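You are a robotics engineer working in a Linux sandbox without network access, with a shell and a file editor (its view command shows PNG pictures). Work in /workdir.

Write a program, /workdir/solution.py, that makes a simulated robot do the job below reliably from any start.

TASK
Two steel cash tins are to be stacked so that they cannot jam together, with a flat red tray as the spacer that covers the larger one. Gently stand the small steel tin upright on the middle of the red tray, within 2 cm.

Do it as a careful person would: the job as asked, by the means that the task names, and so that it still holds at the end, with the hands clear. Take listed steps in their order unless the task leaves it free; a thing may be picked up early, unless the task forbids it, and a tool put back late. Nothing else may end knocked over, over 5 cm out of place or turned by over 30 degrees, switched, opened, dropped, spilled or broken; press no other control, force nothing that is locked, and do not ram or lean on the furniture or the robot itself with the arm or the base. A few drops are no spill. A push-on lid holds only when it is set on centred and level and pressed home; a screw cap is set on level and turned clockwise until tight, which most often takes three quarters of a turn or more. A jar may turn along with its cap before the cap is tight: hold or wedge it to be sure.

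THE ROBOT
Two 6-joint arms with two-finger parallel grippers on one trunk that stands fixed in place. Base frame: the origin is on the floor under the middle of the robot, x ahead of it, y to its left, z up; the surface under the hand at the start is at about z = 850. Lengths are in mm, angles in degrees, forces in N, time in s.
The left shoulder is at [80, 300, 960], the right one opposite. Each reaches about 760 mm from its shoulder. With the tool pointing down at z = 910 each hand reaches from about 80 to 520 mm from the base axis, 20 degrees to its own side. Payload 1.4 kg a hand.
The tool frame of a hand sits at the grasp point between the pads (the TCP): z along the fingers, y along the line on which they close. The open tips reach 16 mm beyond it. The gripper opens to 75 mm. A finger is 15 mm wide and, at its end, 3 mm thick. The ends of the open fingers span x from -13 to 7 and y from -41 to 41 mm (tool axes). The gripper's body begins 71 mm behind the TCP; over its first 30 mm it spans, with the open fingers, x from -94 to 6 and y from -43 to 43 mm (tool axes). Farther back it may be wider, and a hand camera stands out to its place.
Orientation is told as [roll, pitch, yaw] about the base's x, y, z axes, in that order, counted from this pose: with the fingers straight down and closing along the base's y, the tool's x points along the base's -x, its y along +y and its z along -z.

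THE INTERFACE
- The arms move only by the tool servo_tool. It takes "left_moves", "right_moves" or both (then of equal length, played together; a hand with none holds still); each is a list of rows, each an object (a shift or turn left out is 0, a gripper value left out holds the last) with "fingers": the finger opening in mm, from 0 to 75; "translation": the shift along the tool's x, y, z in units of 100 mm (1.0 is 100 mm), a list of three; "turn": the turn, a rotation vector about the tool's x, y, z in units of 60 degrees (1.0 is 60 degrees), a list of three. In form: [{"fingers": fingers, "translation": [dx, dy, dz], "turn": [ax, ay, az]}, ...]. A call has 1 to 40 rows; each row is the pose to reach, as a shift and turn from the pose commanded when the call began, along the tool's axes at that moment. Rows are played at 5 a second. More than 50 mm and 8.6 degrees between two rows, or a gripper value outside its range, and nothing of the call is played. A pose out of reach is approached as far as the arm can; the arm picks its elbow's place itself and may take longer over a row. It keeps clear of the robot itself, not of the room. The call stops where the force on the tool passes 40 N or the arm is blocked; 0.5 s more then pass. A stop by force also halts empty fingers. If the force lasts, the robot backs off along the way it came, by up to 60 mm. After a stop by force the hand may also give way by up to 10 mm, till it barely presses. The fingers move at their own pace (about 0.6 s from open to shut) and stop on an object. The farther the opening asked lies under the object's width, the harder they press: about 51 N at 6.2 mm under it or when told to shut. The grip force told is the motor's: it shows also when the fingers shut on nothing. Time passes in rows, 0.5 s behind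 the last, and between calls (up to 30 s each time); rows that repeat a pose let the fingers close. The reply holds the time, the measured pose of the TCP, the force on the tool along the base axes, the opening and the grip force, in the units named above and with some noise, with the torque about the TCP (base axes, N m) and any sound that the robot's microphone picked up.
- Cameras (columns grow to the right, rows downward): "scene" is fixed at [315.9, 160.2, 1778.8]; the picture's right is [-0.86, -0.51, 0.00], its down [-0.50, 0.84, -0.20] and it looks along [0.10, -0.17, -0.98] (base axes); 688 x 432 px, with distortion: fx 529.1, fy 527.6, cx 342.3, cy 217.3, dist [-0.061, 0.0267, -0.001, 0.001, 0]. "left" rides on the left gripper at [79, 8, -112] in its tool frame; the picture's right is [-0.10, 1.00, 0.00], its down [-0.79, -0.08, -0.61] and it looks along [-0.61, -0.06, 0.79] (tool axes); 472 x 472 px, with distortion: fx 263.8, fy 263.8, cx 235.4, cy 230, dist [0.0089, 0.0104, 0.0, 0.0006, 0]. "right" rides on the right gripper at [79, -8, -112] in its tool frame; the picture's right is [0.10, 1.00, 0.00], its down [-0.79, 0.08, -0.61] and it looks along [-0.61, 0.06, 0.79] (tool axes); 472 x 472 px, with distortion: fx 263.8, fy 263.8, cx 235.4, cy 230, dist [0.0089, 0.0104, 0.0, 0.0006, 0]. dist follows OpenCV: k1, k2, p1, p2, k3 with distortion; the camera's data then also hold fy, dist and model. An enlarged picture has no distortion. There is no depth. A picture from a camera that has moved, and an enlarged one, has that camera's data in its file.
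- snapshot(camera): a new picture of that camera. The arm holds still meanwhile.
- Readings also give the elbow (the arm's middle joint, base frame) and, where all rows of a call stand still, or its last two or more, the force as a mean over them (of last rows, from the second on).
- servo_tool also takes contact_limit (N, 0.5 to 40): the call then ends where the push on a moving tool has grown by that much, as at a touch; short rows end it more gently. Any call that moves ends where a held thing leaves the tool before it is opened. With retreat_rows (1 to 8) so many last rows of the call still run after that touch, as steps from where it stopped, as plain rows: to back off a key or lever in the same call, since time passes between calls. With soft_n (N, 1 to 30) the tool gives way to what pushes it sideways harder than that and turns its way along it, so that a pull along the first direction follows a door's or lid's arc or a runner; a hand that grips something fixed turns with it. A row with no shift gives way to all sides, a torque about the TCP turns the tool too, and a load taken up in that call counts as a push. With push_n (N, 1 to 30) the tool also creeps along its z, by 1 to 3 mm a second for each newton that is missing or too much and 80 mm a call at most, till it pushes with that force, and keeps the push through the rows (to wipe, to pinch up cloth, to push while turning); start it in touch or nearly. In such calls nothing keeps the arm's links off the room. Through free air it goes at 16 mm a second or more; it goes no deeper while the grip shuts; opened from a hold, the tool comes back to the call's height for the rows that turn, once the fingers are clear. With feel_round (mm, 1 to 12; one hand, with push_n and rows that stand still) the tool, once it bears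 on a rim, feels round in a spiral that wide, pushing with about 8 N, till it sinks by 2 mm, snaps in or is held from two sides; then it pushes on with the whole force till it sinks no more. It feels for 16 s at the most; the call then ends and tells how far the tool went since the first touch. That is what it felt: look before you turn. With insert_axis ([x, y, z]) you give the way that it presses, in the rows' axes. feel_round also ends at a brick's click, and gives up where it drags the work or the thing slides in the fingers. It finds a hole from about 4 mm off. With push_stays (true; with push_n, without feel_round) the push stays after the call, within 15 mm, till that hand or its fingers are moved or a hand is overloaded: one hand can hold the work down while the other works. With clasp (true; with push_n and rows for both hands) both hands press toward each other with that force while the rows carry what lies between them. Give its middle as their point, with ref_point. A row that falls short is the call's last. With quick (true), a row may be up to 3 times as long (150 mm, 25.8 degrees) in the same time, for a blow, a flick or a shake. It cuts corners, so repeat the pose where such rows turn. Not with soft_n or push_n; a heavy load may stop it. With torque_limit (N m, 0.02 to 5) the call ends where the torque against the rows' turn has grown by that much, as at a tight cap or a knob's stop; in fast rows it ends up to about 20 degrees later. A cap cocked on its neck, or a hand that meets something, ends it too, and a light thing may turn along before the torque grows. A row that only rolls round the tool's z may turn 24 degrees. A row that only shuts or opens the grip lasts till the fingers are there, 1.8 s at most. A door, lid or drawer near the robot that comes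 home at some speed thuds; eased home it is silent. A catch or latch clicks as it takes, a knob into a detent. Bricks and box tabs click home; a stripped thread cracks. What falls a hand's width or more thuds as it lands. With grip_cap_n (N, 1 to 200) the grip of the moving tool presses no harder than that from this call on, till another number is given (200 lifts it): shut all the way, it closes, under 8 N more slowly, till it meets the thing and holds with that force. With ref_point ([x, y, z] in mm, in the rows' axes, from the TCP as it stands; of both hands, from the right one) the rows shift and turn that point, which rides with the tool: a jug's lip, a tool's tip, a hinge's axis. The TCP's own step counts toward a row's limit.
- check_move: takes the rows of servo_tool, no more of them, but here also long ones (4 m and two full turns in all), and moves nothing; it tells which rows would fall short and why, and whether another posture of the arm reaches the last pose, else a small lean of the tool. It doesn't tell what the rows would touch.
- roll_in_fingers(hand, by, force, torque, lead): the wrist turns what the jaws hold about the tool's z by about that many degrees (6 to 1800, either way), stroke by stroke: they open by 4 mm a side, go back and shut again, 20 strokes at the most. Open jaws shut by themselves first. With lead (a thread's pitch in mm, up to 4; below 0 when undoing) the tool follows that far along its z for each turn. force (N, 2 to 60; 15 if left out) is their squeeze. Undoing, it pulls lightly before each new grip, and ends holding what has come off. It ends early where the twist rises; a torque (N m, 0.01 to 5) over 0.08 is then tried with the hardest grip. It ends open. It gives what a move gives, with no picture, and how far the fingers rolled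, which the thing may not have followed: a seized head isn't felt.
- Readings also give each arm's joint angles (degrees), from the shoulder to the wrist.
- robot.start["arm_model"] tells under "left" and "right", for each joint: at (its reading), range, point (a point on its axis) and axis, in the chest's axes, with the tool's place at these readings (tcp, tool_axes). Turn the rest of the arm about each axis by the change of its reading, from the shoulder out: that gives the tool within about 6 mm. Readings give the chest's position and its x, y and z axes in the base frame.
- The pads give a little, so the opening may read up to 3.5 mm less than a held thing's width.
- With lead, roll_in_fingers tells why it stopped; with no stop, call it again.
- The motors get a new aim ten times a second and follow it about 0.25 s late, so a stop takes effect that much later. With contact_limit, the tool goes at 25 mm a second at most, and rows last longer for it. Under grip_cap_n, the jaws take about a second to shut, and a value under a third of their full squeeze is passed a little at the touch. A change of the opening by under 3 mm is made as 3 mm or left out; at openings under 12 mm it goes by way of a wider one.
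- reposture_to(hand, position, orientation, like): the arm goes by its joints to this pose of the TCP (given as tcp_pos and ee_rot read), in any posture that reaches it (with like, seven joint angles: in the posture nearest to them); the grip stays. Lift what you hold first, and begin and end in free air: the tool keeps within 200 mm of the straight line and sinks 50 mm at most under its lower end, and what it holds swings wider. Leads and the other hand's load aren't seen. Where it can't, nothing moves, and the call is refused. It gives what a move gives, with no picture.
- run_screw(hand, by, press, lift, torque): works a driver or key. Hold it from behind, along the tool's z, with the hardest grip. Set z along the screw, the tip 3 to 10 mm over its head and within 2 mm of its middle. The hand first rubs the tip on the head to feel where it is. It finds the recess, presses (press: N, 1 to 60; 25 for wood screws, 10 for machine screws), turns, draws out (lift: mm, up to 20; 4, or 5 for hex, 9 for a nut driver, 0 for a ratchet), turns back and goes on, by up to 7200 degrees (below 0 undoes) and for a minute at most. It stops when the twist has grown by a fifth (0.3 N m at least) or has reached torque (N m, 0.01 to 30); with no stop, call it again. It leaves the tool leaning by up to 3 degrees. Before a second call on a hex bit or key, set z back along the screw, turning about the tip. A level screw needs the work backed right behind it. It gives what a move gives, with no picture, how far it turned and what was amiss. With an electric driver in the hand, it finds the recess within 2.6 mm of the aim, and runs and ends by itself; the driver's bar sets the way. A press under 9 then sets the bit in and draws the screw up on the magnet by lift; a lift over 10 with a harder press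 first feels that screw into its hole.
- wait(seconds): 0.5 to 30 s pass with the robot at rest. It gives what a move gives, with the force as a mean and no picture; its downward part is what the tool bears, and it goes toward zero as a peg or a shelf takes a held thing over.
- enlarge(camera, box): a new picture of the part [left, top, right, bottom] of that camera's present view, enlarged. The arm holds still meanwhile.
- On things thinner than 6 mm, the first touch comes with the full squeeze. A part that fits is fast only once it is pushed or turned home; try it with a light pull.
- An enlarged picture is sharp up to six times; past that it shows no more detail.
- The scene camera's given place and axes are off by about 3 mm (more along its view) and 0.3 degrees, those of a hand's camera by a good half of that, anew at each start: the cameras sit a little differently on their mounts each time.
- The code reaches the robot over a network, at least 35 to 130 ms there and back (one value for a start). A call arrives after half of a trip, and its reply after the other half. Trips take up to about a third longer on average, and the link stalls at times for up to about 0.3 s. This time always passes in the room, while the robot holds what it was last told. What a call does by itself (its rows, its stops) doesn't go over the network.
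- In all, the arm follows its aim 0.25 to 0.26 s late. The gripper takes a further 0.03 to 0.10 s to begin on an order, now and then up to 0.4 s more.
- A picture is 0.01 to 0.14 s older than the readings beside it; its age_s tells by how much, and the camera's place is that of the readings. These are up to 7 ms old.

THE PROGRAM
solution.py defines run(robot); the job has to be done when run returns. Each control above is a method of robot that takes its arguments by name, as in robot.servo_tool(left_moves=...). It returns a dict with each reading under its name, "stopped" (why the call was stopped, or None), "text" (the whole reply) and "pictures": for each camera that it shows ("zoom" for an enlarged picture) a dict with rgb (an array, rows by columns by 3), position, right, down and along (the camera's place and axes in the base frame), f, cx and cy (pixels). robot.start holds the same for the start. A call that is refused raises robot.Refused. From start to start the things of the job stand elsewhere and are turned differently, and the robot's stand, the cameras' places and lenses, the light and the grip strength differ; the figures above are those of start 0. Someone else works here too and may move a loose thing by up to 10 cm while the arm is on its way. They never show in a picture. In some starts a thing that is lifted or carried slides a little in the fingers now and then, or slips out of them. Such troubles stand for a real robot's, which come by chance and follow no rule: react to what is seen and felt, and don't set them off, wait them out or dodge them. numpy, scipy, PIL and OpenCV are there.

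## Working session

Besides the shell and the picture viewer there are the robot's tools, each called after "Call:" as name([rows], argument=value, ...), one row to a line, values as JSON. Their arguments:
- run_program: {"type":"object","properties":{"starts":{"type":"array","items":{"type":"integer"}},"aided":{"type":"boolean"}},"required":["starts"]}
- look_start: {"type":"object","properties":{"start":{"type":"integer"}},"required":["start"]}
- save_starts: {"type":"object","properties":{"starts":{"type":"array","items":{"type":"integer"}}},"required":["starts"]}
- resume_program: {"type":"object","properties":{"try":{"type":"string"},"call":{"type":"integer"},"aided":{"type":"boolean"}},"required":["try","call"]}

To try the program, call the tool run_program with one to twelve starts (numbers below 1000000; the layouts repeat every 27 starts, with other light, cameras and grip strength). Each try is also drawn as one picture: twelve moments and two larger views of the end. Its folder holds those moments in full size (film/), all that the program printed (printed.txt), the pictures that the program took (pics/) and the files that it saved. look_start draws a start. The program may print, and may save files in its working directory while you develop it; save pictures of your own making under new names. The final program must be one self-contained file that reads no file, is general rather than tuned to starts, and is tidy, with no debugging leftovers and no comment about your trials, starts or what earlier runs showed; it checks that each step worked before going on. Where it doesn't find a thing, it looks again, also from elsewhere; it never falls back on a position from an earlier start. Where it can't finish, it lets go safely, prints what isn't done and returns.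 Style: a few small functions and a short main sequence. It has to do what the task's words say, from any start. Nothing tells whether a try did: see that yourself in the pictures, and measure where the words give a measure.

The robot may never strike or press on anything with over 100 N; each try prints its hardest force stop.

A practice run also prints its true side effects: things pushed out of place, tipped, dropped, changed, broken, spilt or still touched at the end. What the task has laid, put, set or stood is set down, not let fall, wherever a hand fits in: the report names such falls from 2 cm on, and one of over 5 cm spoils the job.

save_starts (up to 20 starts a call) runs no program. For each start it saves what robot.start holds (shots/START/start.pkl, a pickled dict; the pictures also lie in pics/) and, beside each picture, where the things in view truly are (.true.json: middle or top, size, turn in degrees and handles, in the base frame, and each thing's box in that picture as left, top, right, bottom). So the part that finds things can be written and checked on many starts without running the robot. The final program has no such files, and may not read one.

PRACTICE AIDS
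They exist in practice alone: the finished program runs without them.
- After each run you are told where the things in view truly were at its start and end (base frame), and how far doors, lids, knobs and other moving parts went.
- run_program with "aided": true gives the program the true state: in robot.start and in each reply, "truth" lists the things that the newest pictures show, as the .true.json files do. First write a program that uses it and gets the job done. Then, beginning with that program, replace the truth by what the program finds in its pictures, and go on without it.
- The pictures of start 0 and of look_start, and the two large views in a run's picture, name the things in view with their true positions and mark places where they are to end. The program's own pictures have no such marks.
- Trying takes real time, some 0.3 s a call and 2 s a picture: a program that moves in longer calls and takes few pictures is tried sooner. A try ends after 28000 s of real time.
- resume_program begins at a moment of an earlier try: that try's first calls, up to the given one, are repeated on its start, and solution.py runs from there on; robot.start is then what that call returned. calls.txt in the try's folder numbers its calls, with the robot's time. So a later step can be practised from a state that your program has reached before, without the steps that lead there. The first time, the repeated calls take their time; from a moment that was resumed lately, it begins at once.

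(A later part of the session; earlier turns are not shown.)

View /workdir/pics/m0.png

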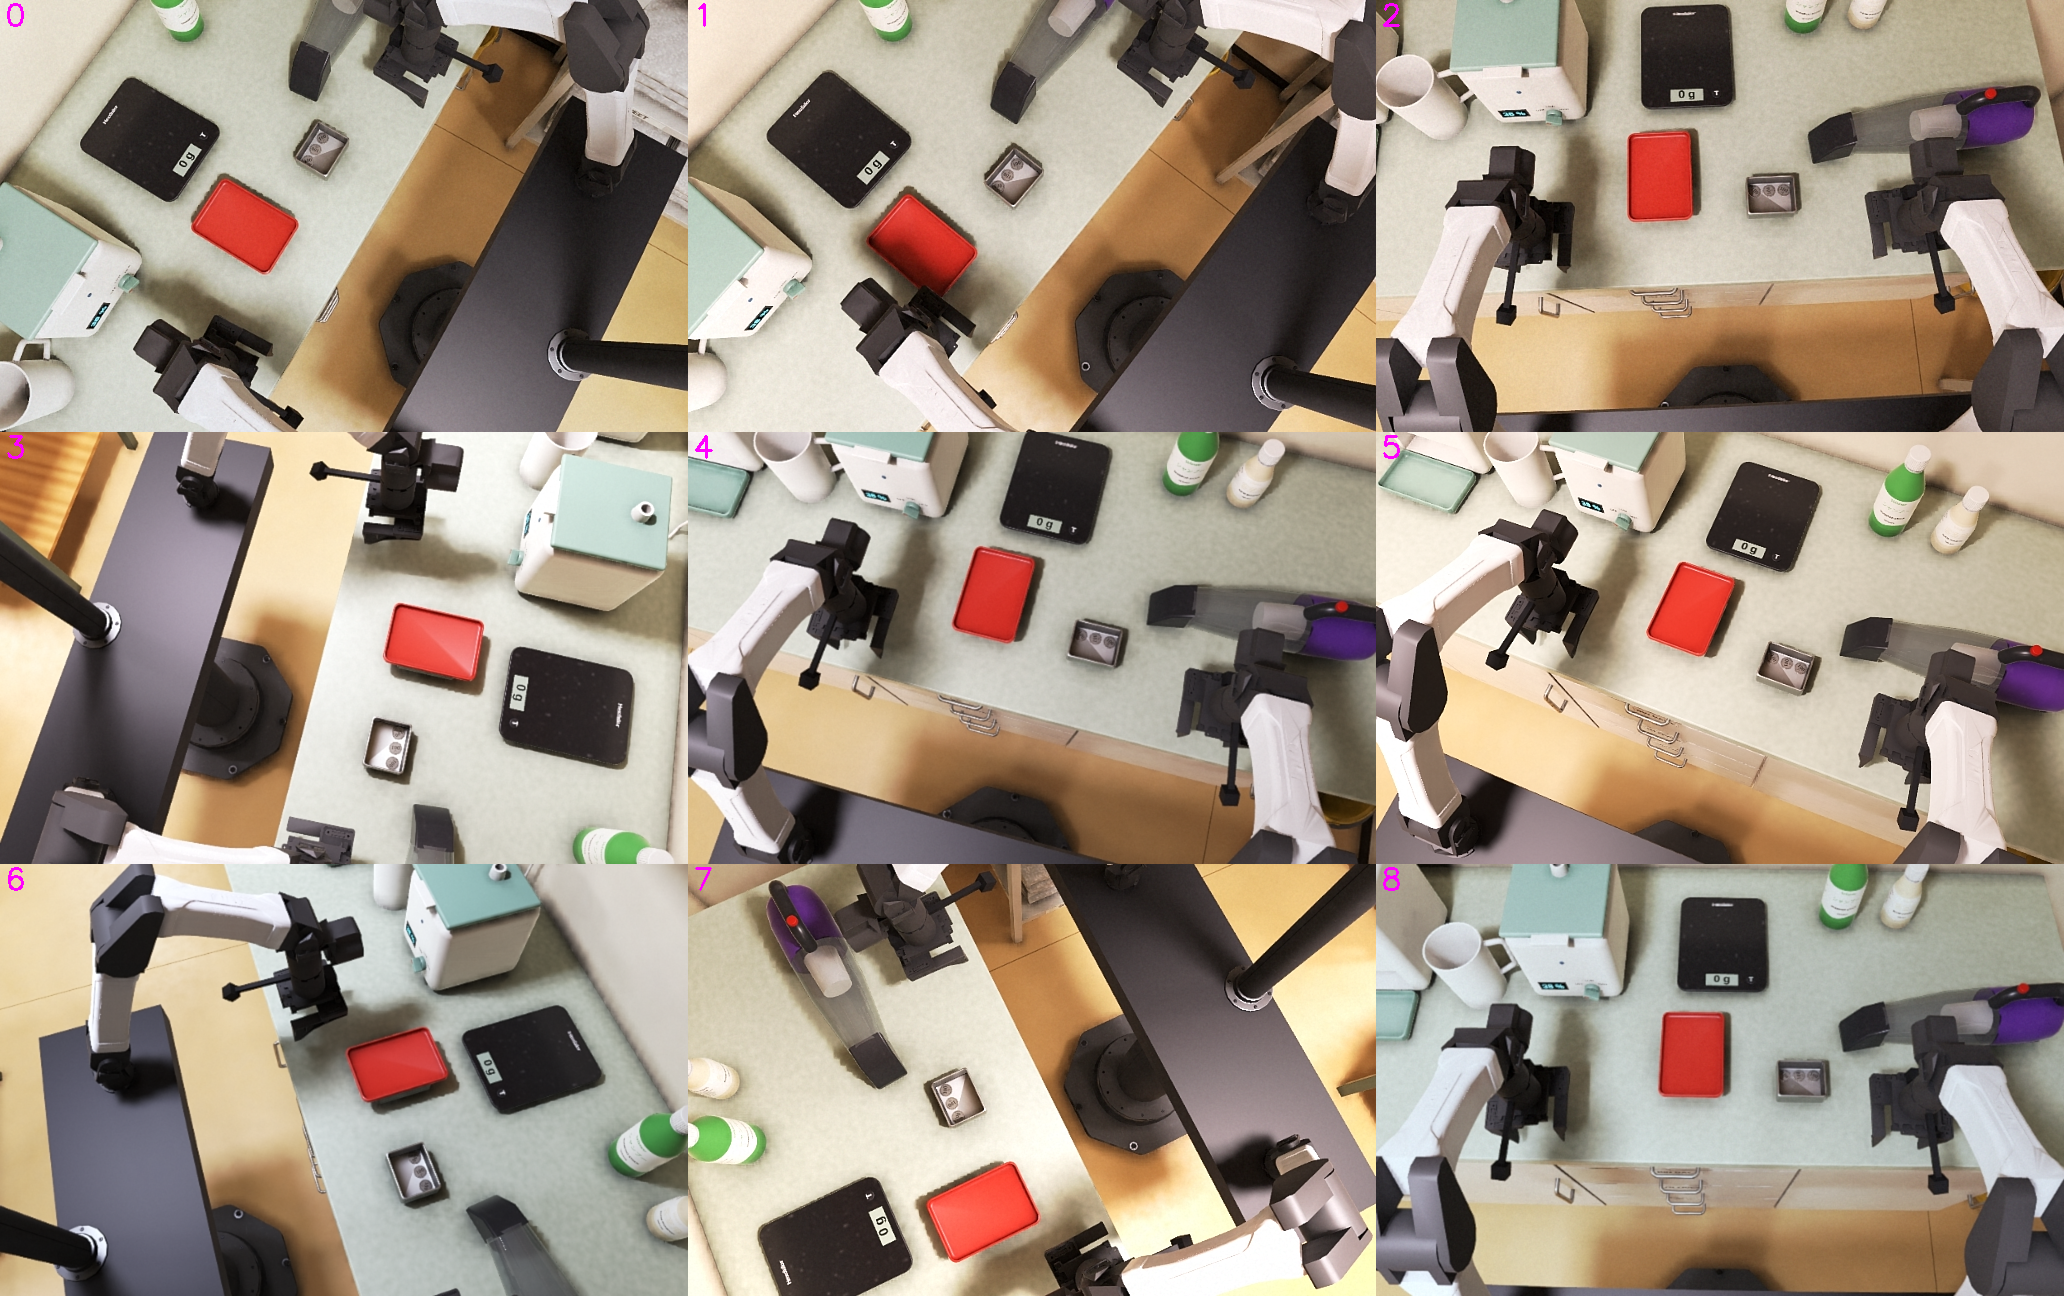

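View /workdir/pics/m1.png

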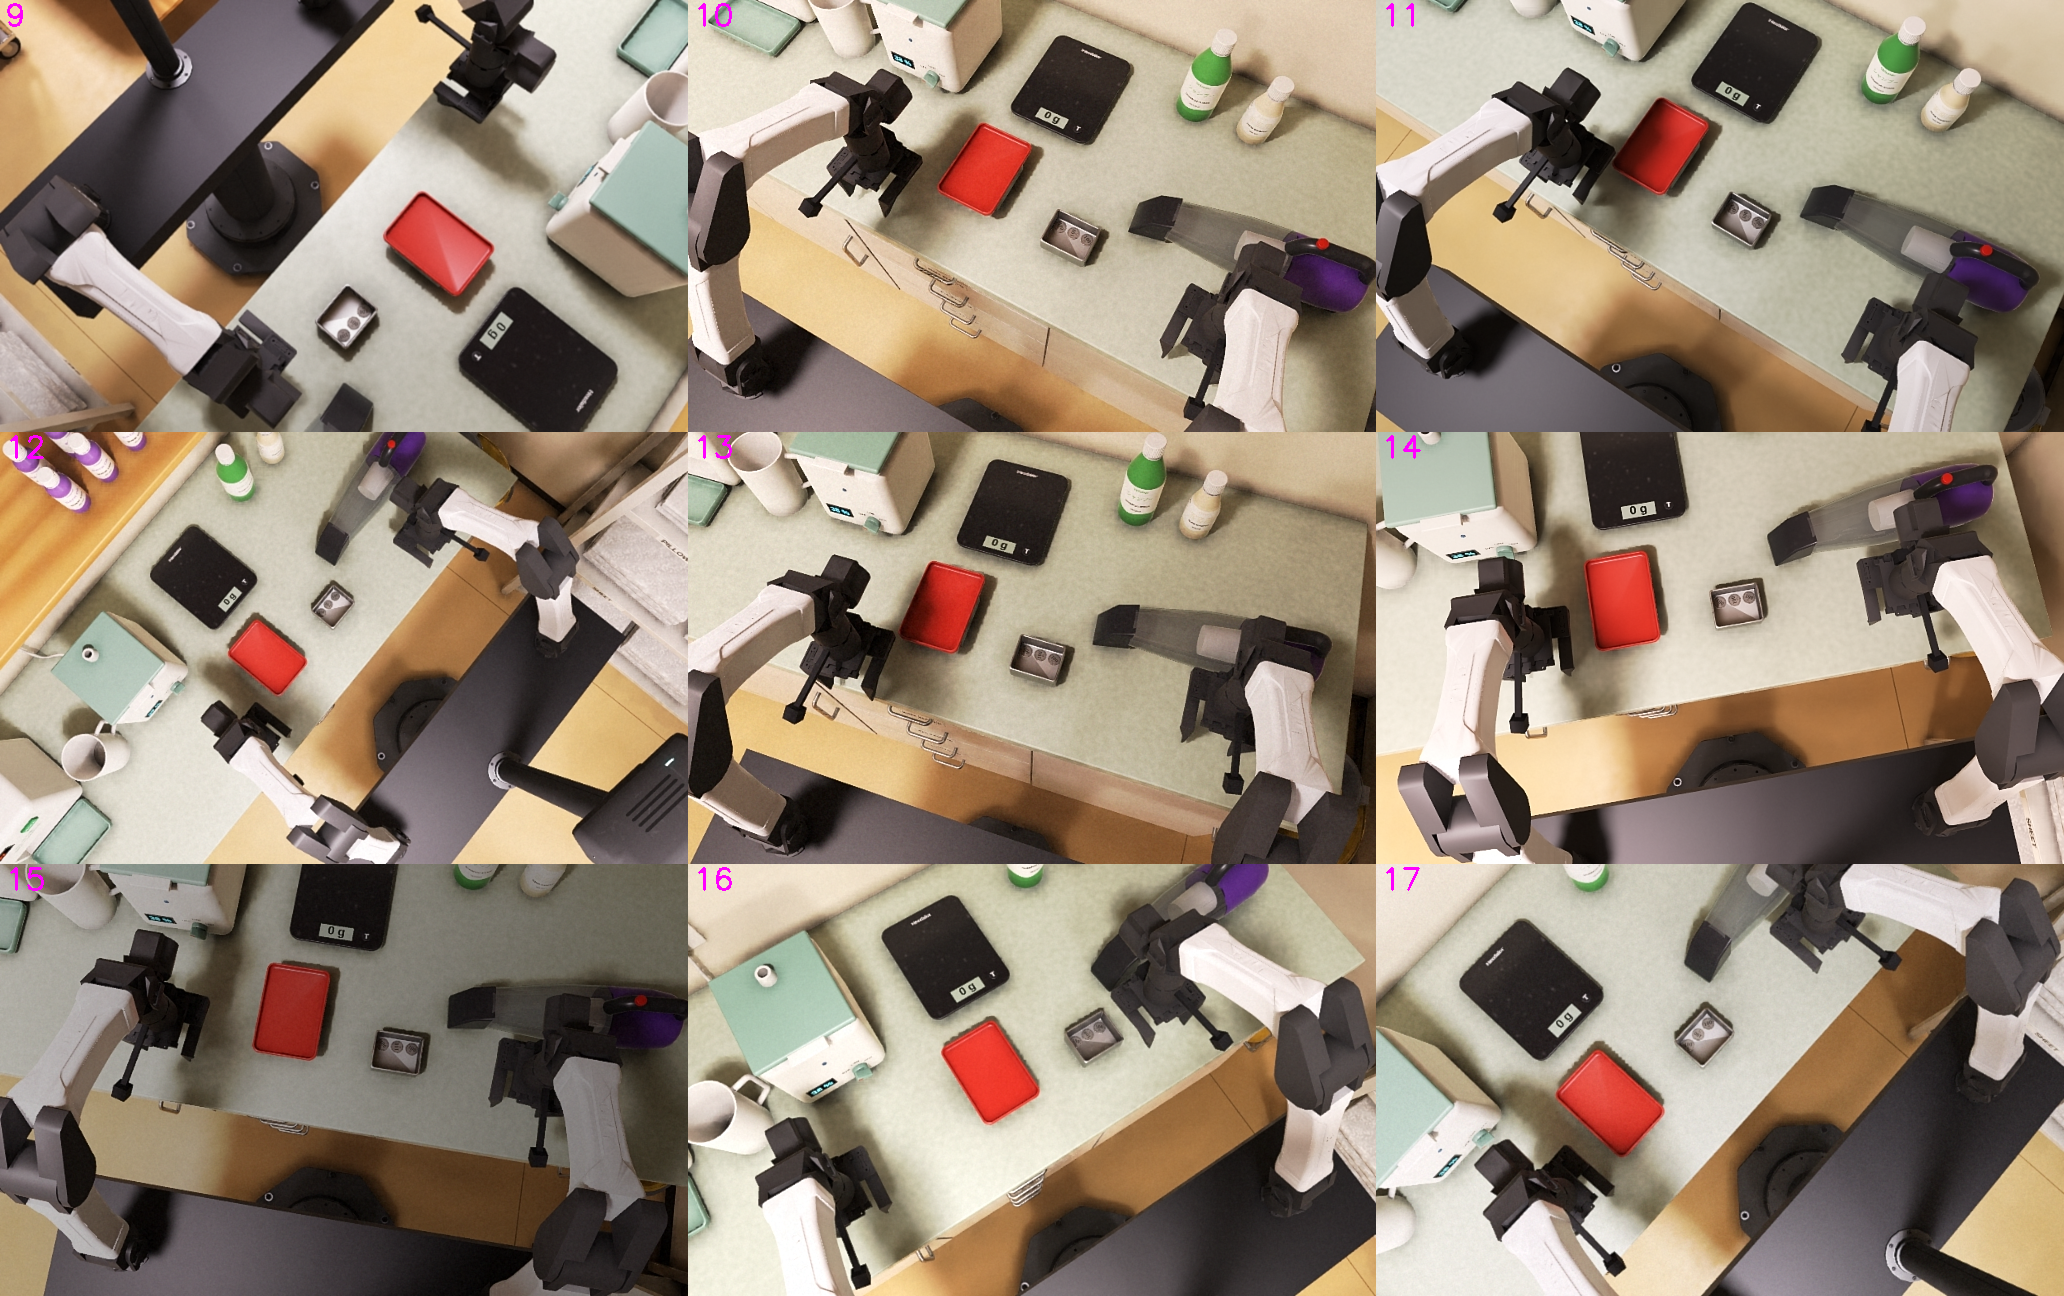

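View /workdir/pics/m2.png

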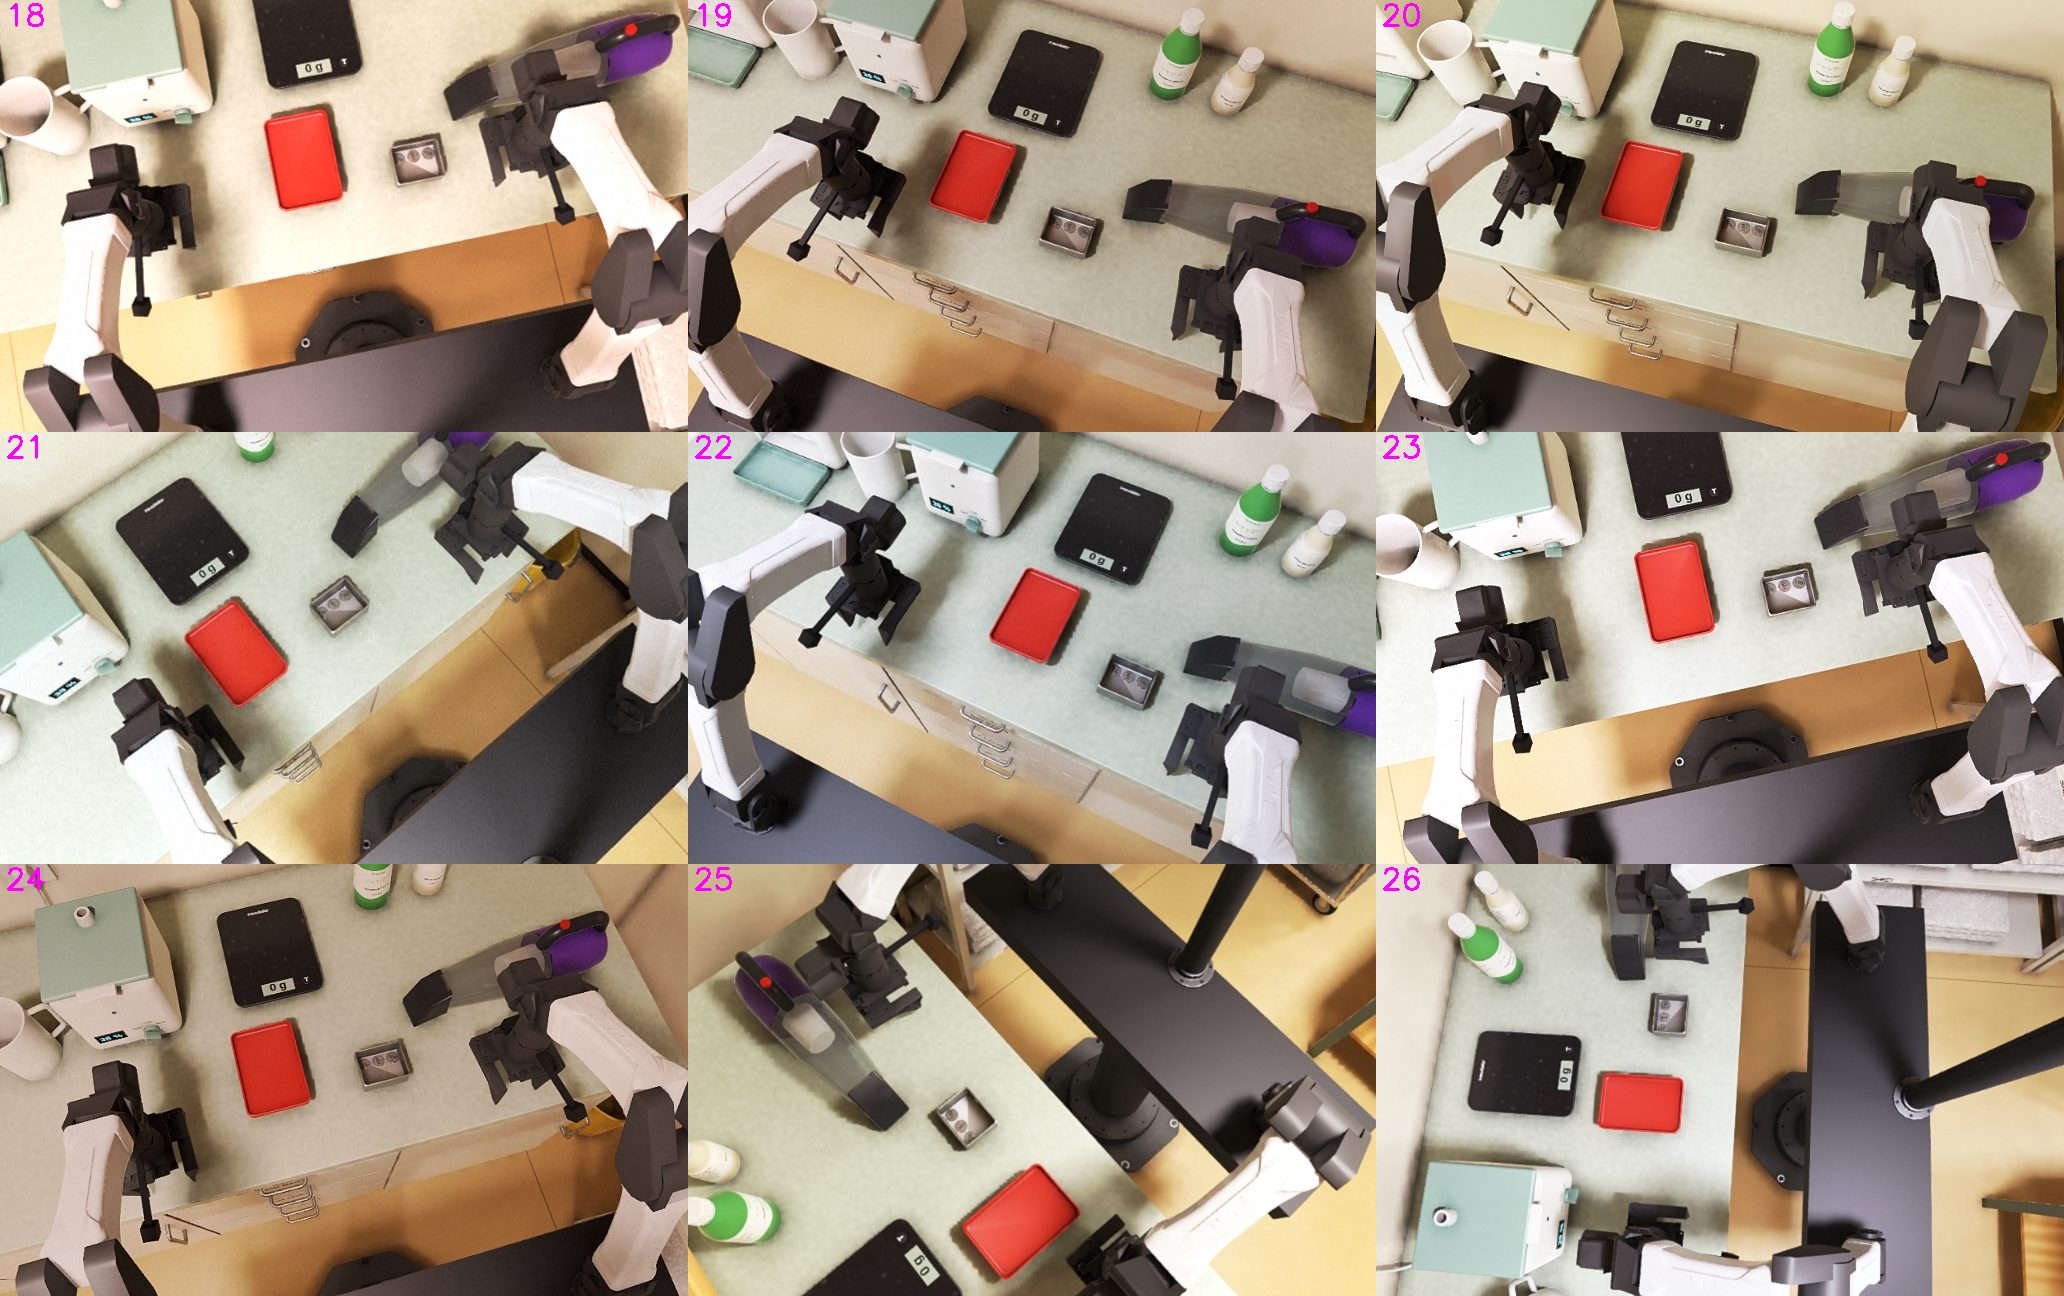

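```bash
cd /workdir; cat > kin.py <<'E'
import numpy as np, pickle
from scipy.spatial.transform import Rotation as Rot
from scipy.optimize import least_squares
DOWN=np.diag([-1.,1,-1])
def rot(axis,deg): return Rot.from_rotvec(np.asarray(axis,float)*np.radians(deg)).as_matrix()
def tool_axes(az,tilt): return rot([0,0,1],az)@rot([0,1,0],-tilt)@DOWN
def fk(m,q,chest):
    R=np.eye(3);t=np.zeros(3);pts=[]
    for a,p,q0,qi in zip(m['axis'],m['point'],m['at'],q):
        p=np.array(p);pts.append(R@p+t+chest)
        Ri=rot(a,qi-q0); t=t+R@(p-Ri@p); R=R@Ri
    return R@m['tcp']+t+chest, R@np.array(m['tool_axes']).T, pts
def ik(m,p,R,chest,q0=None):
    lo,hi=np.array(m['range']).T; free=hi>lo
    q=np.array(m['at'] if q0 is None else q0,float)
    def res(x):
        q[free]=x; pp,RR,_=fk(m,q,chest)
        return np.r_[pp-p,200*Rot.from_matrix(RR@R.T).as_rotvec()]
    s=least_squares(res,q[free],bounds=(lo[free],hi[free]),max_nfev=40)
    q[free]=s.x
    return q.copy(),np.linalg.norm(s.fun)
if __name__=='__main__':
    s=pickle.load(open('shots/0/start.pkl','rb')); ch=np.array(s['chest position'])
    np.set_printoptions(precision=0,suppress=True,linewidth=200)
    for tin in [(510,10),(510,-40),(510,-90),(510,-140),(460,10),(460,-90),(460,-140),(460,-190)]:
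        tray=(tin[0]+40,tin[1]+190)
        print('tin',tin)
        for hand,side in (('left',1),('right',-1)):
            m=s['arm_model'][hand]
            for tilt in (30,40,50,60):
                out=[]
                for c,z in ((tin,880),(tin,945),(tray,945)):
                    q,e=ik(m,np.array([c[0],c[1]+side*41,z]),tool_axes(0,tilt),ch)
                    out.append(f'{q[[0,1,3,4,5,6]]} e{e:.0f}')
                print('  ',hand,tilt,*out)
E
python3 kin.py
```

```text
tin (510, 10)
   left 30 [ 32.  41.  73.  40. 105.  28.] e0 [ 32.  40.  60.  54. 105.  28.] e0 [ 8. 32. 74. 44. 94.  7.] e0
   left 40 [ 33.  35.  88.  23. 111.  27.] e0 [ 33.  32.  78.  36. 111.  27.] e0 [ 8. 23. 90. 26. 95.  6.] e0
   left 50 [ 35.  30. 100.   5. 116.  25.] e0 [ 35.  25.  92.  18. 116.  25.] e0 [  9.  17. 104.   8.  97.   6.] e0
   left 60 [ 37.  29. 111. -13. 122.  21.] e0 [ 37.  22. 104.   0. 122.  21.] e0 [  9.  14. 117. -10.  98.   5.] e0
   right 30 [ 34.  44.  68.  42. 106.  30.] e0 [ 34.  44.  54.  57. 106.  30.] e0 [ 46.  70.  14.  57. 110.  38.] e72
   right 40 [ 36.  37.  83.  25. 112.  29.] e0 [ 36.  34.  73.  38. 112.  29.] e0 [ 48.  71.  14.  53. 117.  35.] e52
   right 50 [ 37.  33.  96.   8. 118.  26.] e0 [ 37.  28.  88.  21. 118.  26.] e0 [ 49.  72.  14.  48. 125.  33.] e32
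   right 60 [ 39.  31. 107. -11. 123.  22.] e0 [ 39.  24. 100.   2. 123.  22.] e0 [ 51.  74.  14.  42. 132.  30.] e13
tin (510, -40)
   left 30 [ 36.  49.  58.  47. 107.  33.] e0 [ 36.  51.  41.  63. 107.  33.] e0 [14. 35. 70. 47. 97. 12.] e0
   left 40 [ 38.  42.  76.  29. 114.  31.] e0 [ 38.  40.  64.  43. 114.  31.] e0 [15. 26. 87. 28. 99. 11.] e0
   left 50 [ 40.  37.  89.  12. 120.  29.] e0 [ 40.  33.  81.  25. 120.  29.] e0 [ 16.  20. 101.  10. 102.  10.] e0
   left 60 [ 42.  35. 100.  -7. 126.  25.] e0 [ 42.  29.  94.   6. 126.  25.] e0 [ 17.  16. 113.  -8. 104.   8.] e0
   right 30 [ 28.  38.  79.  36. 104.  25.] e0 [ 28.  36.  67.  50. 104.  25.] e0 [ 43.  68.  14.  63. 109.  36.] e51
   right 40 [ 30.  31.  94.  19. 109.  24.] e0 [ 30.  28.  84.  33. 109.  24.] e0 [ 44.  69.  14.  59. 116.  34.] e30
   right 50 [ 32.  27. 106.   2. 114.  22.] e0 [ 32.  22.  98.  15. 114.  22.] e0 [ 46.  70.  14.  54. 123.  33.] e9
   right 60 [ 34.  26. 116. -17. 119.  18.] e0 [ 34.  18. 109.  -3. 119.  18.] e0 [ 48.  57.  44.  30. 130.  29.] e0
tin (510, -90)
   left 30 [ 41.  63.  33.  60. 109.  37.] e0 [ 41.  66.  14.  75. 109.  36.] e10 [ 20.  39.  63.  50. 100.  17.] e0
   left 40 [ 43.  51.  60.  38. 116.  35.] e0 [ 43.  51.  44.  53. 116.  35.] e0 [ 21.  30.  81.  31. 103.  16.] e0
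   left 50 [ 45.  45.  76.  20. 123.  33.] e0 [ 45.  42.  66.  33. 123.  33.] e0 [ 22.  23.  96.  13. 107.  15.] e0
   left 60 [ 47.  41.  88.   1. 129.  28.] e0 [ 47.  36.  81.  13. 129.  28.] e0 [ 23.  19. 108.  -6. 110.  12.] e0
   right 30 [ 23.  32.  88.  32. 101.  20.] e0 [ 23.  30.  77.  45. 101.  20.] e0 [ 39.  67.  14.  68. 108.  33.] e31
   right 40 [ 24.  26. 101.  15. 105.  19.] e0 [ 24.  22.  92.  29. 105.  19.] e0 [ 41.  68.  14.  64. 115.  33.] e9
   right 50 [ 26.  22. 113.  -3. 109.  17.] e0 [ 26.  16. 105.  11. 109.  17.] e0 [ 43.  53.  46.  40. 121.  31.] e0
   right 60 [ 27.  21. 123. -21. 113.  14.] e0 [ 27.  13. 117.  -7. 113.  14.] e0 [ 44.  45.  67.  17. 127.  26.] e0
tin (510, -140)
   left 30 [ 45.  73.  14.  66. 110.  40.] e17 [ 45.  67.  14.  70. 110.  39.] e31 [ 25.  45.  52.  56. 102.  22.] e0
   left 40 [ 47.  67.  29.  54. 118.  39.] e0 [ 47.  67.  14.  66. 118.  38.] e10 [ 27.  35.  73.  35. 107.  21.] e0
   left 50 [ 49.  55.  57.  30. 125.  36.] e0 [ 49.  55.  42.  45. 125.  36.] e0 [ 28.  28.  89.  17. 111.  19.] e0
   left 60 [ 51.  50.  72.  10. 132.  31.] e0 [ 51.  46.  63.  23. 132.  31.] e0 [ 30.  24. 102.  -2. 115.  16.] e0
   right 30 [16. 29. 94. 29. 98. 14.] e0 [16. 26. 83. 42. 98. 14.] e0 [ 35.  66.  14.  72. 106.  30.] e13
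   right 40 [ 18.  23. 107.  12. 101.  14.] e0 [ 18.  18.  98.  26. 101.  14.] e0 [ 37.  52.  43.  51. 112.  30.] e0
   right 50 [ 19.  19. 119.  -6. 104.  12.] e0 [ 19.  12. 111.   9. 104.  12.] e0 [ 38.  42.  66.  29. 118.  27.] e0
   right 60 [ 20.  18. 129. -25. 107.  10.] e0 [ 20.   9. 122. -10. 107.  10.] e0 [ 40.  36.  82.   9. 124.  23.] e0
tin (460, 10)
   left 30 [ 35.  32.  88.  35. 107.  31.] e0 [ 35.  30.  77.  48. 107.  31.] e0 [ 9. 20. 91. 39. 94.  7.] e0
   left 40 [ 37.  26. 100.  19. 113.  30.] e0 [ 37.  22.  91.  33. 113.  30.] e0 [  9.  13. 105.  23.  96.   7.] e0
   left 50 [ 40.  23. 111.   3. 119.  28.] e0 [ 40.  17. 103.  17. 119.  28.] e0 [ 10.   7. 117.   6.  98.   6.] e0
   left 60 [ 42.  22. 121. -15. 125.  24.] e0 [ 42.  14. 114.  -0. 125.  24.] e0 [ 11.   4. 128. -12.  99.   5.] e0
   right 30 [ 37.  35.  84.  37. 108.  33.] e0 [ 37.  33.  72.  51. 108.  33.] e0 [ 49.  68.  14.  65. 112.  42.] e53
   right 40 [ 39.  29.  96.  22. 114.  32.] e0 [ 39.  25.  87.  35. 114.  32.] e0 [ 51.  69.  14.  61. 120.  40.] e34
   right 50 [ 42.  25. 107.   6. 121.  30.] e0 [ 42.  20.  99.  19. 121.  30.] e0 [ 53.  70.  14.  56. 127.  39.] e15
   right 60 [ 44.  24. 117. -12. 127.  26.] e0 [ 44.  17. 110.   2. 127.  26.] e0 [ 55.  64.  29.  42. 135.  36.] e0
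tin (460, -90)
   left 30 [ 45.  49.  60.  49. 111.  40.] e0 [ 45.  50.  42.  65. 111.  40.] e0 [ 22.  27.  81.  44. 101.  19.] e0
   left 40 [ 47.  42.  75.  33. 118.  39.] e0 [ 47.  40.  63.  47. 118.  39.] e0 [ 23.  19.  96.  27. 105.  18.] e0
   left 50 [ 49.  37.  88.  17. 125.  37.] e0 [ 49.  34.  78.  30. 125.  37.] e0 [ 25.  14. 109.  10. 109.  17.] e0
   left 60 [ 52.  35.  98.  -0. 133.  32.] e0 [ 52.  30.  91.  12. 133.  32.] e0 [ 27.  10. 120.  -8. 113.  14.] e0
   right 30 [ 25.  23. 102.  28. 102.  22.] e0 [ 25.  20.  91.  41. 102.  22.] e0 [ 42.  66.  14.  75. 110.  38.] e10
   right 40 [ 27.  18. 114.  12. 107.  22.] e0 [ 27.  13. 104.  26. 107.  22.] e0 [ 44.  51.  44.  54. 117.  37.] e0
   right 50 [ 29.  14. 124.  -5. 112.  20.] e0 [ 29.   7. 116.  10. 112.  20.] e0 [ 46.  42.  65.  34. 124.  34.] e0
   right 60 [ 31.  13. 134. -23. 117.  17.] e0 [ 31.   4. 127.  -7. 117.  17.] e0 [ 48.  37.  80.  14. 130.  29.] e0
tin (460, -140)
   left 30 [ 48.  65.  29.  65. 112.  44.] e0 [ 48.  65.  14.  77. 112.  44.] e12 [ 28.  32.  73.  48. 104.  25.] e0
   left 40 [ 51.  53.  56.  44. 120.  43.] e0 [ 51.  54.  38.  60. 120.  43.] e0 [ 30.  24.  88.  31. 109.  24.] e0
   left 50 [ 53.  47.  71.  27. 128.  40.] e0 [ 53.  44.  60.  40. 128.  40.] e0 [ 32.  19. 102.  14. 114.  22.] e0
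   left 60 [ 55.  44.  83.   9. 135.  36.] e0 [ 55.  39.  75.  21. 135.  36.] e0 [ 33.  16. 113.  -4. 118.  18.] e0
   right 30 [ 19.  19. 108.  25.  99.  16.] e0 [19. 15. 97. 39. 99. 16.] e0 [ 38.  50.  42.  63. 108.  34.] e0
   right 40 [ 20.  13. 119.   9. 103.  16.] e0 [ 20.   8. 110.  24. 103.  16.] e0 [ 40.  39.  65.  43. 114.  33.] e0
   right 50 [ 22.  10. 130.  -8. 106.  14.] e0 [ 22.   3. 122.   8. 106.  14.] e0 [ 42.  33.  81.  25. 121.  30.] e0
   right 60 [ 23.   9. 140. -27. 110.  12.] e0 [ 23.  -1. 132. -10. 110.  12.] e0 [ 44.  29.  94.   7. 127.  26.] e0
tin (460, -190)
   left 30 [ 52.  74.  14.  68. 113.  46.] e21 [ 52.  67.  14.  71. 113.  45.] e35 [ 33.  40.  61.  54. 106.  30.] e0
   left 40 [ 54.  74.  14.  65. 121.  46.] e4 [ 54.  68.  14.  68. 121.  45.] e17 [ 35.  31.  78.  36. 112.  28.] e0
   left 50 [ 56.  60.  47.  40. 130.  44.] e0 [ 56.  65.  22.  60. 130.  44.] e0 [ 37.  25.  92.  19. 118.  26.] e0
   left 60 [ 58.  54.  64.  20. 137.  39.] e0 [ 58.  51.  53.  33. 137.  39.] e0 [ 39.  22. 104.   1. 123.  22.] e0
   right 30 [ 11.  16. 111.  23.  95.  10.] e0 [ 11.  12. 101.  37.  95.  10.] e0 [ 33.  40.  61.  54. 106.  30.] e0
   right 40 [ 12.  11. 123.   7.  98.   9.] e0 [ 12.   5. 114.  22.  98.   9.] e0 [ 35.  31.  78.  36. 112.  28.] e0
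   right 50 [ 13.   7. 134. -10. 100.   8.] e0 [ 13.  -1. 125.   6. 100.   8.] e0 [ 37.  25.  92.  19. 118.  26.] e0
   right 60 [ 14.   6. 144. -30. 102.   7.] e0 [ 14.  -4. 136. -11. 102.   7.] e0 [ 39.  22. 104.   1. 123.  22.] e0
```

```bash
cd /workdir; cat > solution.py <<'E'
import numpy as np, pickle
from scipy.spatial.transform import Rotation as Rot
DOWN=np.diag([-1.,1,-1])
LOG=[]
def rot(axis,deg): return Rot.from_rotvec(np.asarray(axis,float)*np.radians(deg)).as_matrix()
def tool_axes(az,tilt): return rot([0,0,1],az)@rot([0,1,0],-tilt)@DOWN
def project(pic,P):
    d=np.atleast_2d(P)-pic['position']; z=d@pic['along']
    return np.c_[d@pic['right']/z*pic['f']+pic['cx'],d@pic['down']/z*pic['f']+pic['cy']]
class Arm:
    def __init__(s,robot,hand): s.robot=robot; s.hand=hand; s.r=robot.start
    @property
    def p(s): return np.array(s.r[s.hand+'_tcp_pos'])
    @property
    def R(s): return Rot.from_euler('xyz',s.r[s.hand+'_ee_rot'],degrees=True).as_matrix()@DOWN
    def move(s,p=None,R=None,fingers=None,step=25,tag='',**kw):
        p=s.p if p is None else np.array(p,float); R=s.R if R is None else R
        t=s.R.T@(p-s.p); w=np.degrees(Rot.from_matrix(s.R.T@R).as_rotvec())
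        n=int(min(38,max(1,np.ceil(max(np.linalg.norm(t)/step,np.linalg.norm(w)/6)))))
        rows=[{'translation':list(t*k/100),'turn':list(w*k/60)} for k in list(np.arange(1,n+1)/n)+[1]]
        if fingers is not None:
            for r in rows: r['fingers']=fingers
        s.r=s.robot.servo_tool(**{s.hand+'_moves':rows},**kw)
        h=s.hand
        print(tag,'want',p.round(1),'got',s.p,s.r[h+'_ee_rot'],'F',s.r[h+'_force'],'w',s.r[h+'_width'],s.r[h+'_grasp_force'],'stop',s.r['stopped'],'t',s.r['time'],'pics',list(s.r.get('pictures',{})))
        LOG.append((tag,s.r))
        return s.r
def zoom(robot,c,tag,half=70):
    u,v=project(robot.start['pictures']['scene'],c)[0]
    r=robot.enlarge(camera='scene',box=[int(u-half),int(v-half),int(u+half),int(v+half)])
    LOG.append((tag,r)); return r
def snap(robot,cam,tag):
    r=robot.snapshot(camera=cam); LOG.append((tag,r))
    print('   ',[(t['name'],t['centre'],t['yaw'],t['tilt']) for t in r.get('truth',[]) if 'cash' in t['name']] if isinstance(r.get('truth'),list) else r.get('truth'))
    return r
def run(robot):
    T=robot.start['truth']
    print(type(T)); 
    if isinstance(T,dict): T=T['things']
    tin=np.array([t for t in T if t['name']=='cash tin' and t['size'][0]<90][0]['centre'])
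    tray=np.array([t for t in T if t['name']=='cash tray'][0]['centre'])
    r=zoom(robot,tin,'z_tin',50); print(r['text']); print({k:(v if k!='rgb' else v.shape) for k,v in r['pictures']['zoom'].items()})
    zoom(robot,tray,'z_tray',80)
    hand,side=('left',1) if tray[1]>60 else ('right',-1)
    a=Arm(robot,hand); R=tool_axes(0,45)
    g=np.array([tin[0],tin[1]+side*41,881])
    r=a.move(a.p+[0,0,70],tag='up'); print(r['text'])
    a.move(g+[-70,0,80],R,fingers=50,tag='stand')
    a.move(g+[-70,0,80],R,tag='stand2')
    snap(robot,hand,'h_stand'); snap(robot,'scene','s_stand'); zoom(robot,tin,'z_stand')
    a.move(g+[0,0,45],R,tag='hover'); a.move(g+[0,0,45],R,tag='hover2')
    snap(robot,hand,'h_hover'); zoom(robot,tin,'z_hover')
    a.move(g,R,step=8,tag='down',contact_limit=12)
    snap(robot,hand,'h_down'); zoom(robot,tin,'z_down')
    r=a.move(fingers=0,tag='grip',grip_cap_n=30); print(r['text'])
    a.move(tag='grip2')
    snap(robot,hand,'h_grip'); zoom(robot,tin,'z_grip')
    a.move(g+[0,0,60],R,step=12,tag='lift')
    snap(robot,hand,'h_lift'); zoom(robot,tin,'z_lift')
    q=np.array([tray[0],tray[1]+side*41,881+37])
    a.move(q+[0,0,25],R,step=20,tag='carry'); a.move(q+[0,0,25],R,step=20,tag='carry2')
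    snap(robot,hand,'h_carry'); zoom(robot,tray,'z_carry',80)
    r=a.move(q+[0,0,-10],R,step=4,tag='lower',contact_limit=5); print(r['text'])
    snap(robot,hand,'h_lower'); zoom(robot,tray,'z_lower',80)
    a.move(fingers=20,tag='open')
    snap(robot,hand,'h_open')
    a.move(q+[0,0,60],R,step=12,tag='off')
    a.move(q+[-130,side*60,80],R,tag='off2')
    snap(robot,hand,'h_off'); snap(robot,'scene','s_end'); zoom(robot,tray,'z_end',80)
    pickle.dump(LOG,open('log.pkl','wb'))
E
```

```text
(no output)
```

Call:
run_program(starts=[0], aided=true)

```text
start 0: the program ran to its end; ended at 29 s after 36 calls; force stops 0; side effects: none; picture: runs/003_start0/film.png
truly, at the start (base frame, mm): cash tin middle [510.0, -90.0, 867.0], turned -90.0 degrees; cash tray middle [550.0, 100.0, 890.0], turned 0.0 degrees; coin middle [526.0, -116.0, 855.0], turned -118.0 degrees; coin middle [526.0, -90.0, 855.0], turned 8.0 degrees; hand vacuum middle [620.0, -359.0, 926.0], turned -85.0 degrees; cash tin middle [550.0, 100.0, 867.0], turned -90.0 degrees; coin middle [526.0, -64.0, 855.0], turned -136.0 degrees; humidifier dial middle [665.0, 285.0, 900.0], turned to 0.0 degrees (shut 0.0, open 120.0); dusters drawer middle [530.0, 136.0, 695.0], slid to 0.0 (shut 0.0, open 336.0); filling jug middle [707.0, 492.0, 920.0], turned 110.0 degrees; humidifier middle [770.0, 320.0, 945.0], turned -90.0 degrees; humidifier lid middle [763.0, 320.0, 1048.0], turned to -0.0 degrees (shut 0.0, open 100.0); bin bags drawer middle [530.0, 136.0, 515.0], slid to 0.0 (shut 0.0, open 336.0); kitchen scale tare button middle [714.0, -5.0, 869.0], slid to -0.0 (shut 0.0, open 2.0); cleaners cupboard door middle [406.0, -369.0, 448.0], turned to 0.0 degrees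 (shut 0.0, open 100.0)
truly, at the end (base frame, mm): cash tin middle [549.0, 102.0, 905.0], turned -88.0 degrees; cash tray middle [550.0, 100.0, 890.0], turned 0.0 degrees; coin middle [564.0, 125.0, 893.0], turned -135.0 degrees; coin middle [565.0, 99.0, 893.0], turned 9.0 degrees; cash tin middle [550.0, 100.0, 867.0], turned -90.0 degrees; coin middle [566.0, 77.0, 893.0], turned -117.0 degrees; hand vacuum middle [620.0, -359.0, 926.0], turned -85.0 degrees; humidifier dial middle [665.0, 285.0, 900.0], turned to 0.0 degrees (shut 0.0, open 120.0); dusters drawer middle [530.0, 136.0, 695.0], slid to 0.0 (shut 0.0, open 336.0); humidifier lid middle [763.0, 320.0, 1048.0], turned to -0.0 degrees (shut 0.0, open 100.0); humidifier middle [770.0, 320.0, 945.0], turned -90.0 degrees; kitchen scale tare button middle [714.0, -5.0, 869.0], slid to -0.0 (shut 0.0, open 2.0); filling jug middle [707.0, 492.0, 920.0], turned 110.0 degrees; kitchen scale middle [800.0, 50.0, 859.0], turned -90.0 degrees; cleaners cupboard door middle [406.0, -369.0, 448.0], turned to 0.0 degrees (shut 0.0, open 100.0)
truly, parts that move: humidifier dial turns from 0 (shut) to 120 (open) degrees: 0 at the start, 0 to 0 on the way, 0 at the end; dusters drawer slides from 0 (shut) to 336 (open) mm: 0 at the start, 0 to 0 on the way, 0 at the end; humidifier lid turns from 0 (shut) to 100 (open) degrees: -0 at the start, -0 to -0 on the way, -0 at the end; bin bags drawer slides from 0 (shut) to 336 (open) mm: 0 at the start, 0 to 0 on the way, 0 at the end; kitchen scale tare button slides from 0 (shut) to 2 (open) mm: -0 at the start, -0 to -0 on the way, -0 at the end; cleaners cupboard door turns from 0 (shut) to 100 (open) degrees: 0 at the start, 0 to 0 on the way, 0 at the end
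.0, -81.0, 913.0], -88.0, 1), ('cash tray', [550.0, 100.0, 890.0], 0.0, 0), ('cash tin', [550.0, 100.0, 867.0], -90.0, 0)]
carry want [550. 141. 943.] got [548.5 140.8 939.1] [0.5, -44.3, -0.2] F [8.1, -3.1, -0.1] w 2.4 31.7 stop None t 21.1 pics []
carry2 want [550. 141. 943.] got [548.9 140.8 940.4] [0.4, -44.6, 0.0] F [3.4, -2.6, -0.9] w 2.4 31.4 stop None t 22.1 pics []
    [('cash tin', [548.0, 103.0, 926.0], -88.0, 2), ('cash tray', [550.0, 100.0, 890.0], 0.0, 0)]
lower want [550. 141. 908.] got [550.1 140.1 934.5] [-0.4, -45.1, 0.1] F [0.4, -0.8, -1.3] w 2.4 31.7 stop stopped in row 4 (left hand): the force on the tool changed by as much as was asked; the commanded pose now lies on the row's line, as far along as the tool got t 23.5 pics []
time: 23.5
left_tcp_pos: [550.1, 140.1, 934.5]
left_ee_rot: [-0.4, -45.1, 0.1]
left_force: [0.4, -0.8, -1.3]
left_ft_torque: [0.01, 0.01, 0.01]
left_width: 2.4
left_grasp_force: 31.7
left_joint angles: [21.5, 26.5, 0.0, 90.9, 19.6, 104.8, 15.6]
left_elbow: [188.0, 249.1, 1196.1]
right_tcp_pos: [397.7, -297.2, 884.4]
right_ee_rot: [0.5, -0.2, 0.7]
right_force: [0.5, 0.1, 0.2]
right_ft_torque: [0.01, 0.0, 0.01]
right_width: 75.1
right_grasp_force: 0.0
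right_joint angles: [0.3, 26.8, 0.0, 93.3, 59.8, 89.5, -0.3]
right_elbow: [199.2, -299.0, 1196.2]
left joints allow a turn about the tool's z of: [130.0, -100.0]
chest position: [0.2, 0.2, 960.0]
chest axes: [[1.0, 0.0, 0.0], [0.0, 1.0, 0.0], [0.0, 0.0, 1.0]]
stopped in row 4 (left hand): the force on the tool changed by as much as was asked; the commanded pose now lies on the row's line, as far along as the tool got
    [('cash tin', [549.0, 102.0, 921.0], -88.0, 2), ('cash tray', [550.0, 100.0, 890.0], 0.0, 0)]
open want [550.1 140.1 934.5] got [553.  139.  935.7] [-1.0, -46.1, 0.6] F [3.9, -2.4, 0.8] w 20.2 0.1 stop None t 24.9 pics []
    [('cash tin', [549.0, 102.0, 905.0], -88.0, 0), ('cash tray', [550.0, 100.0, 890.0], 0.0, 0)]
off want [550. 141. 978.] got [549.2 141.1 972.8] [-0.3, -44.9, 0.1] F [-0.4, 0.1, -2.0] w 20.2 0.0 stop None t 26.5 pics []
off2 want [420. 201. 998.] got [ 425.4  198.1 1008. ] [-0.2, -46.0, 0.3] F [2.2, -2.4, 1.0] w 20.2 0.1 stop None t 28.5 pics []
    [('cash tin', [549.0, 102.0, 905.0], -88.0, 0), ('cash tray', [550.0, 100.0, 890.0], 0.0, 0), ('cash tin', [550.0, 100.0, 867.0], -90.0, 0)]
    [('cash tin', [549.0, 102.0, 905.0], -88.0, 0), ('cash tray', [550.0, 100.0, 890.0], 0.0, 0), ('cash tin', [550.0, 100.0, 867.0], -90.0, 0)]
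```

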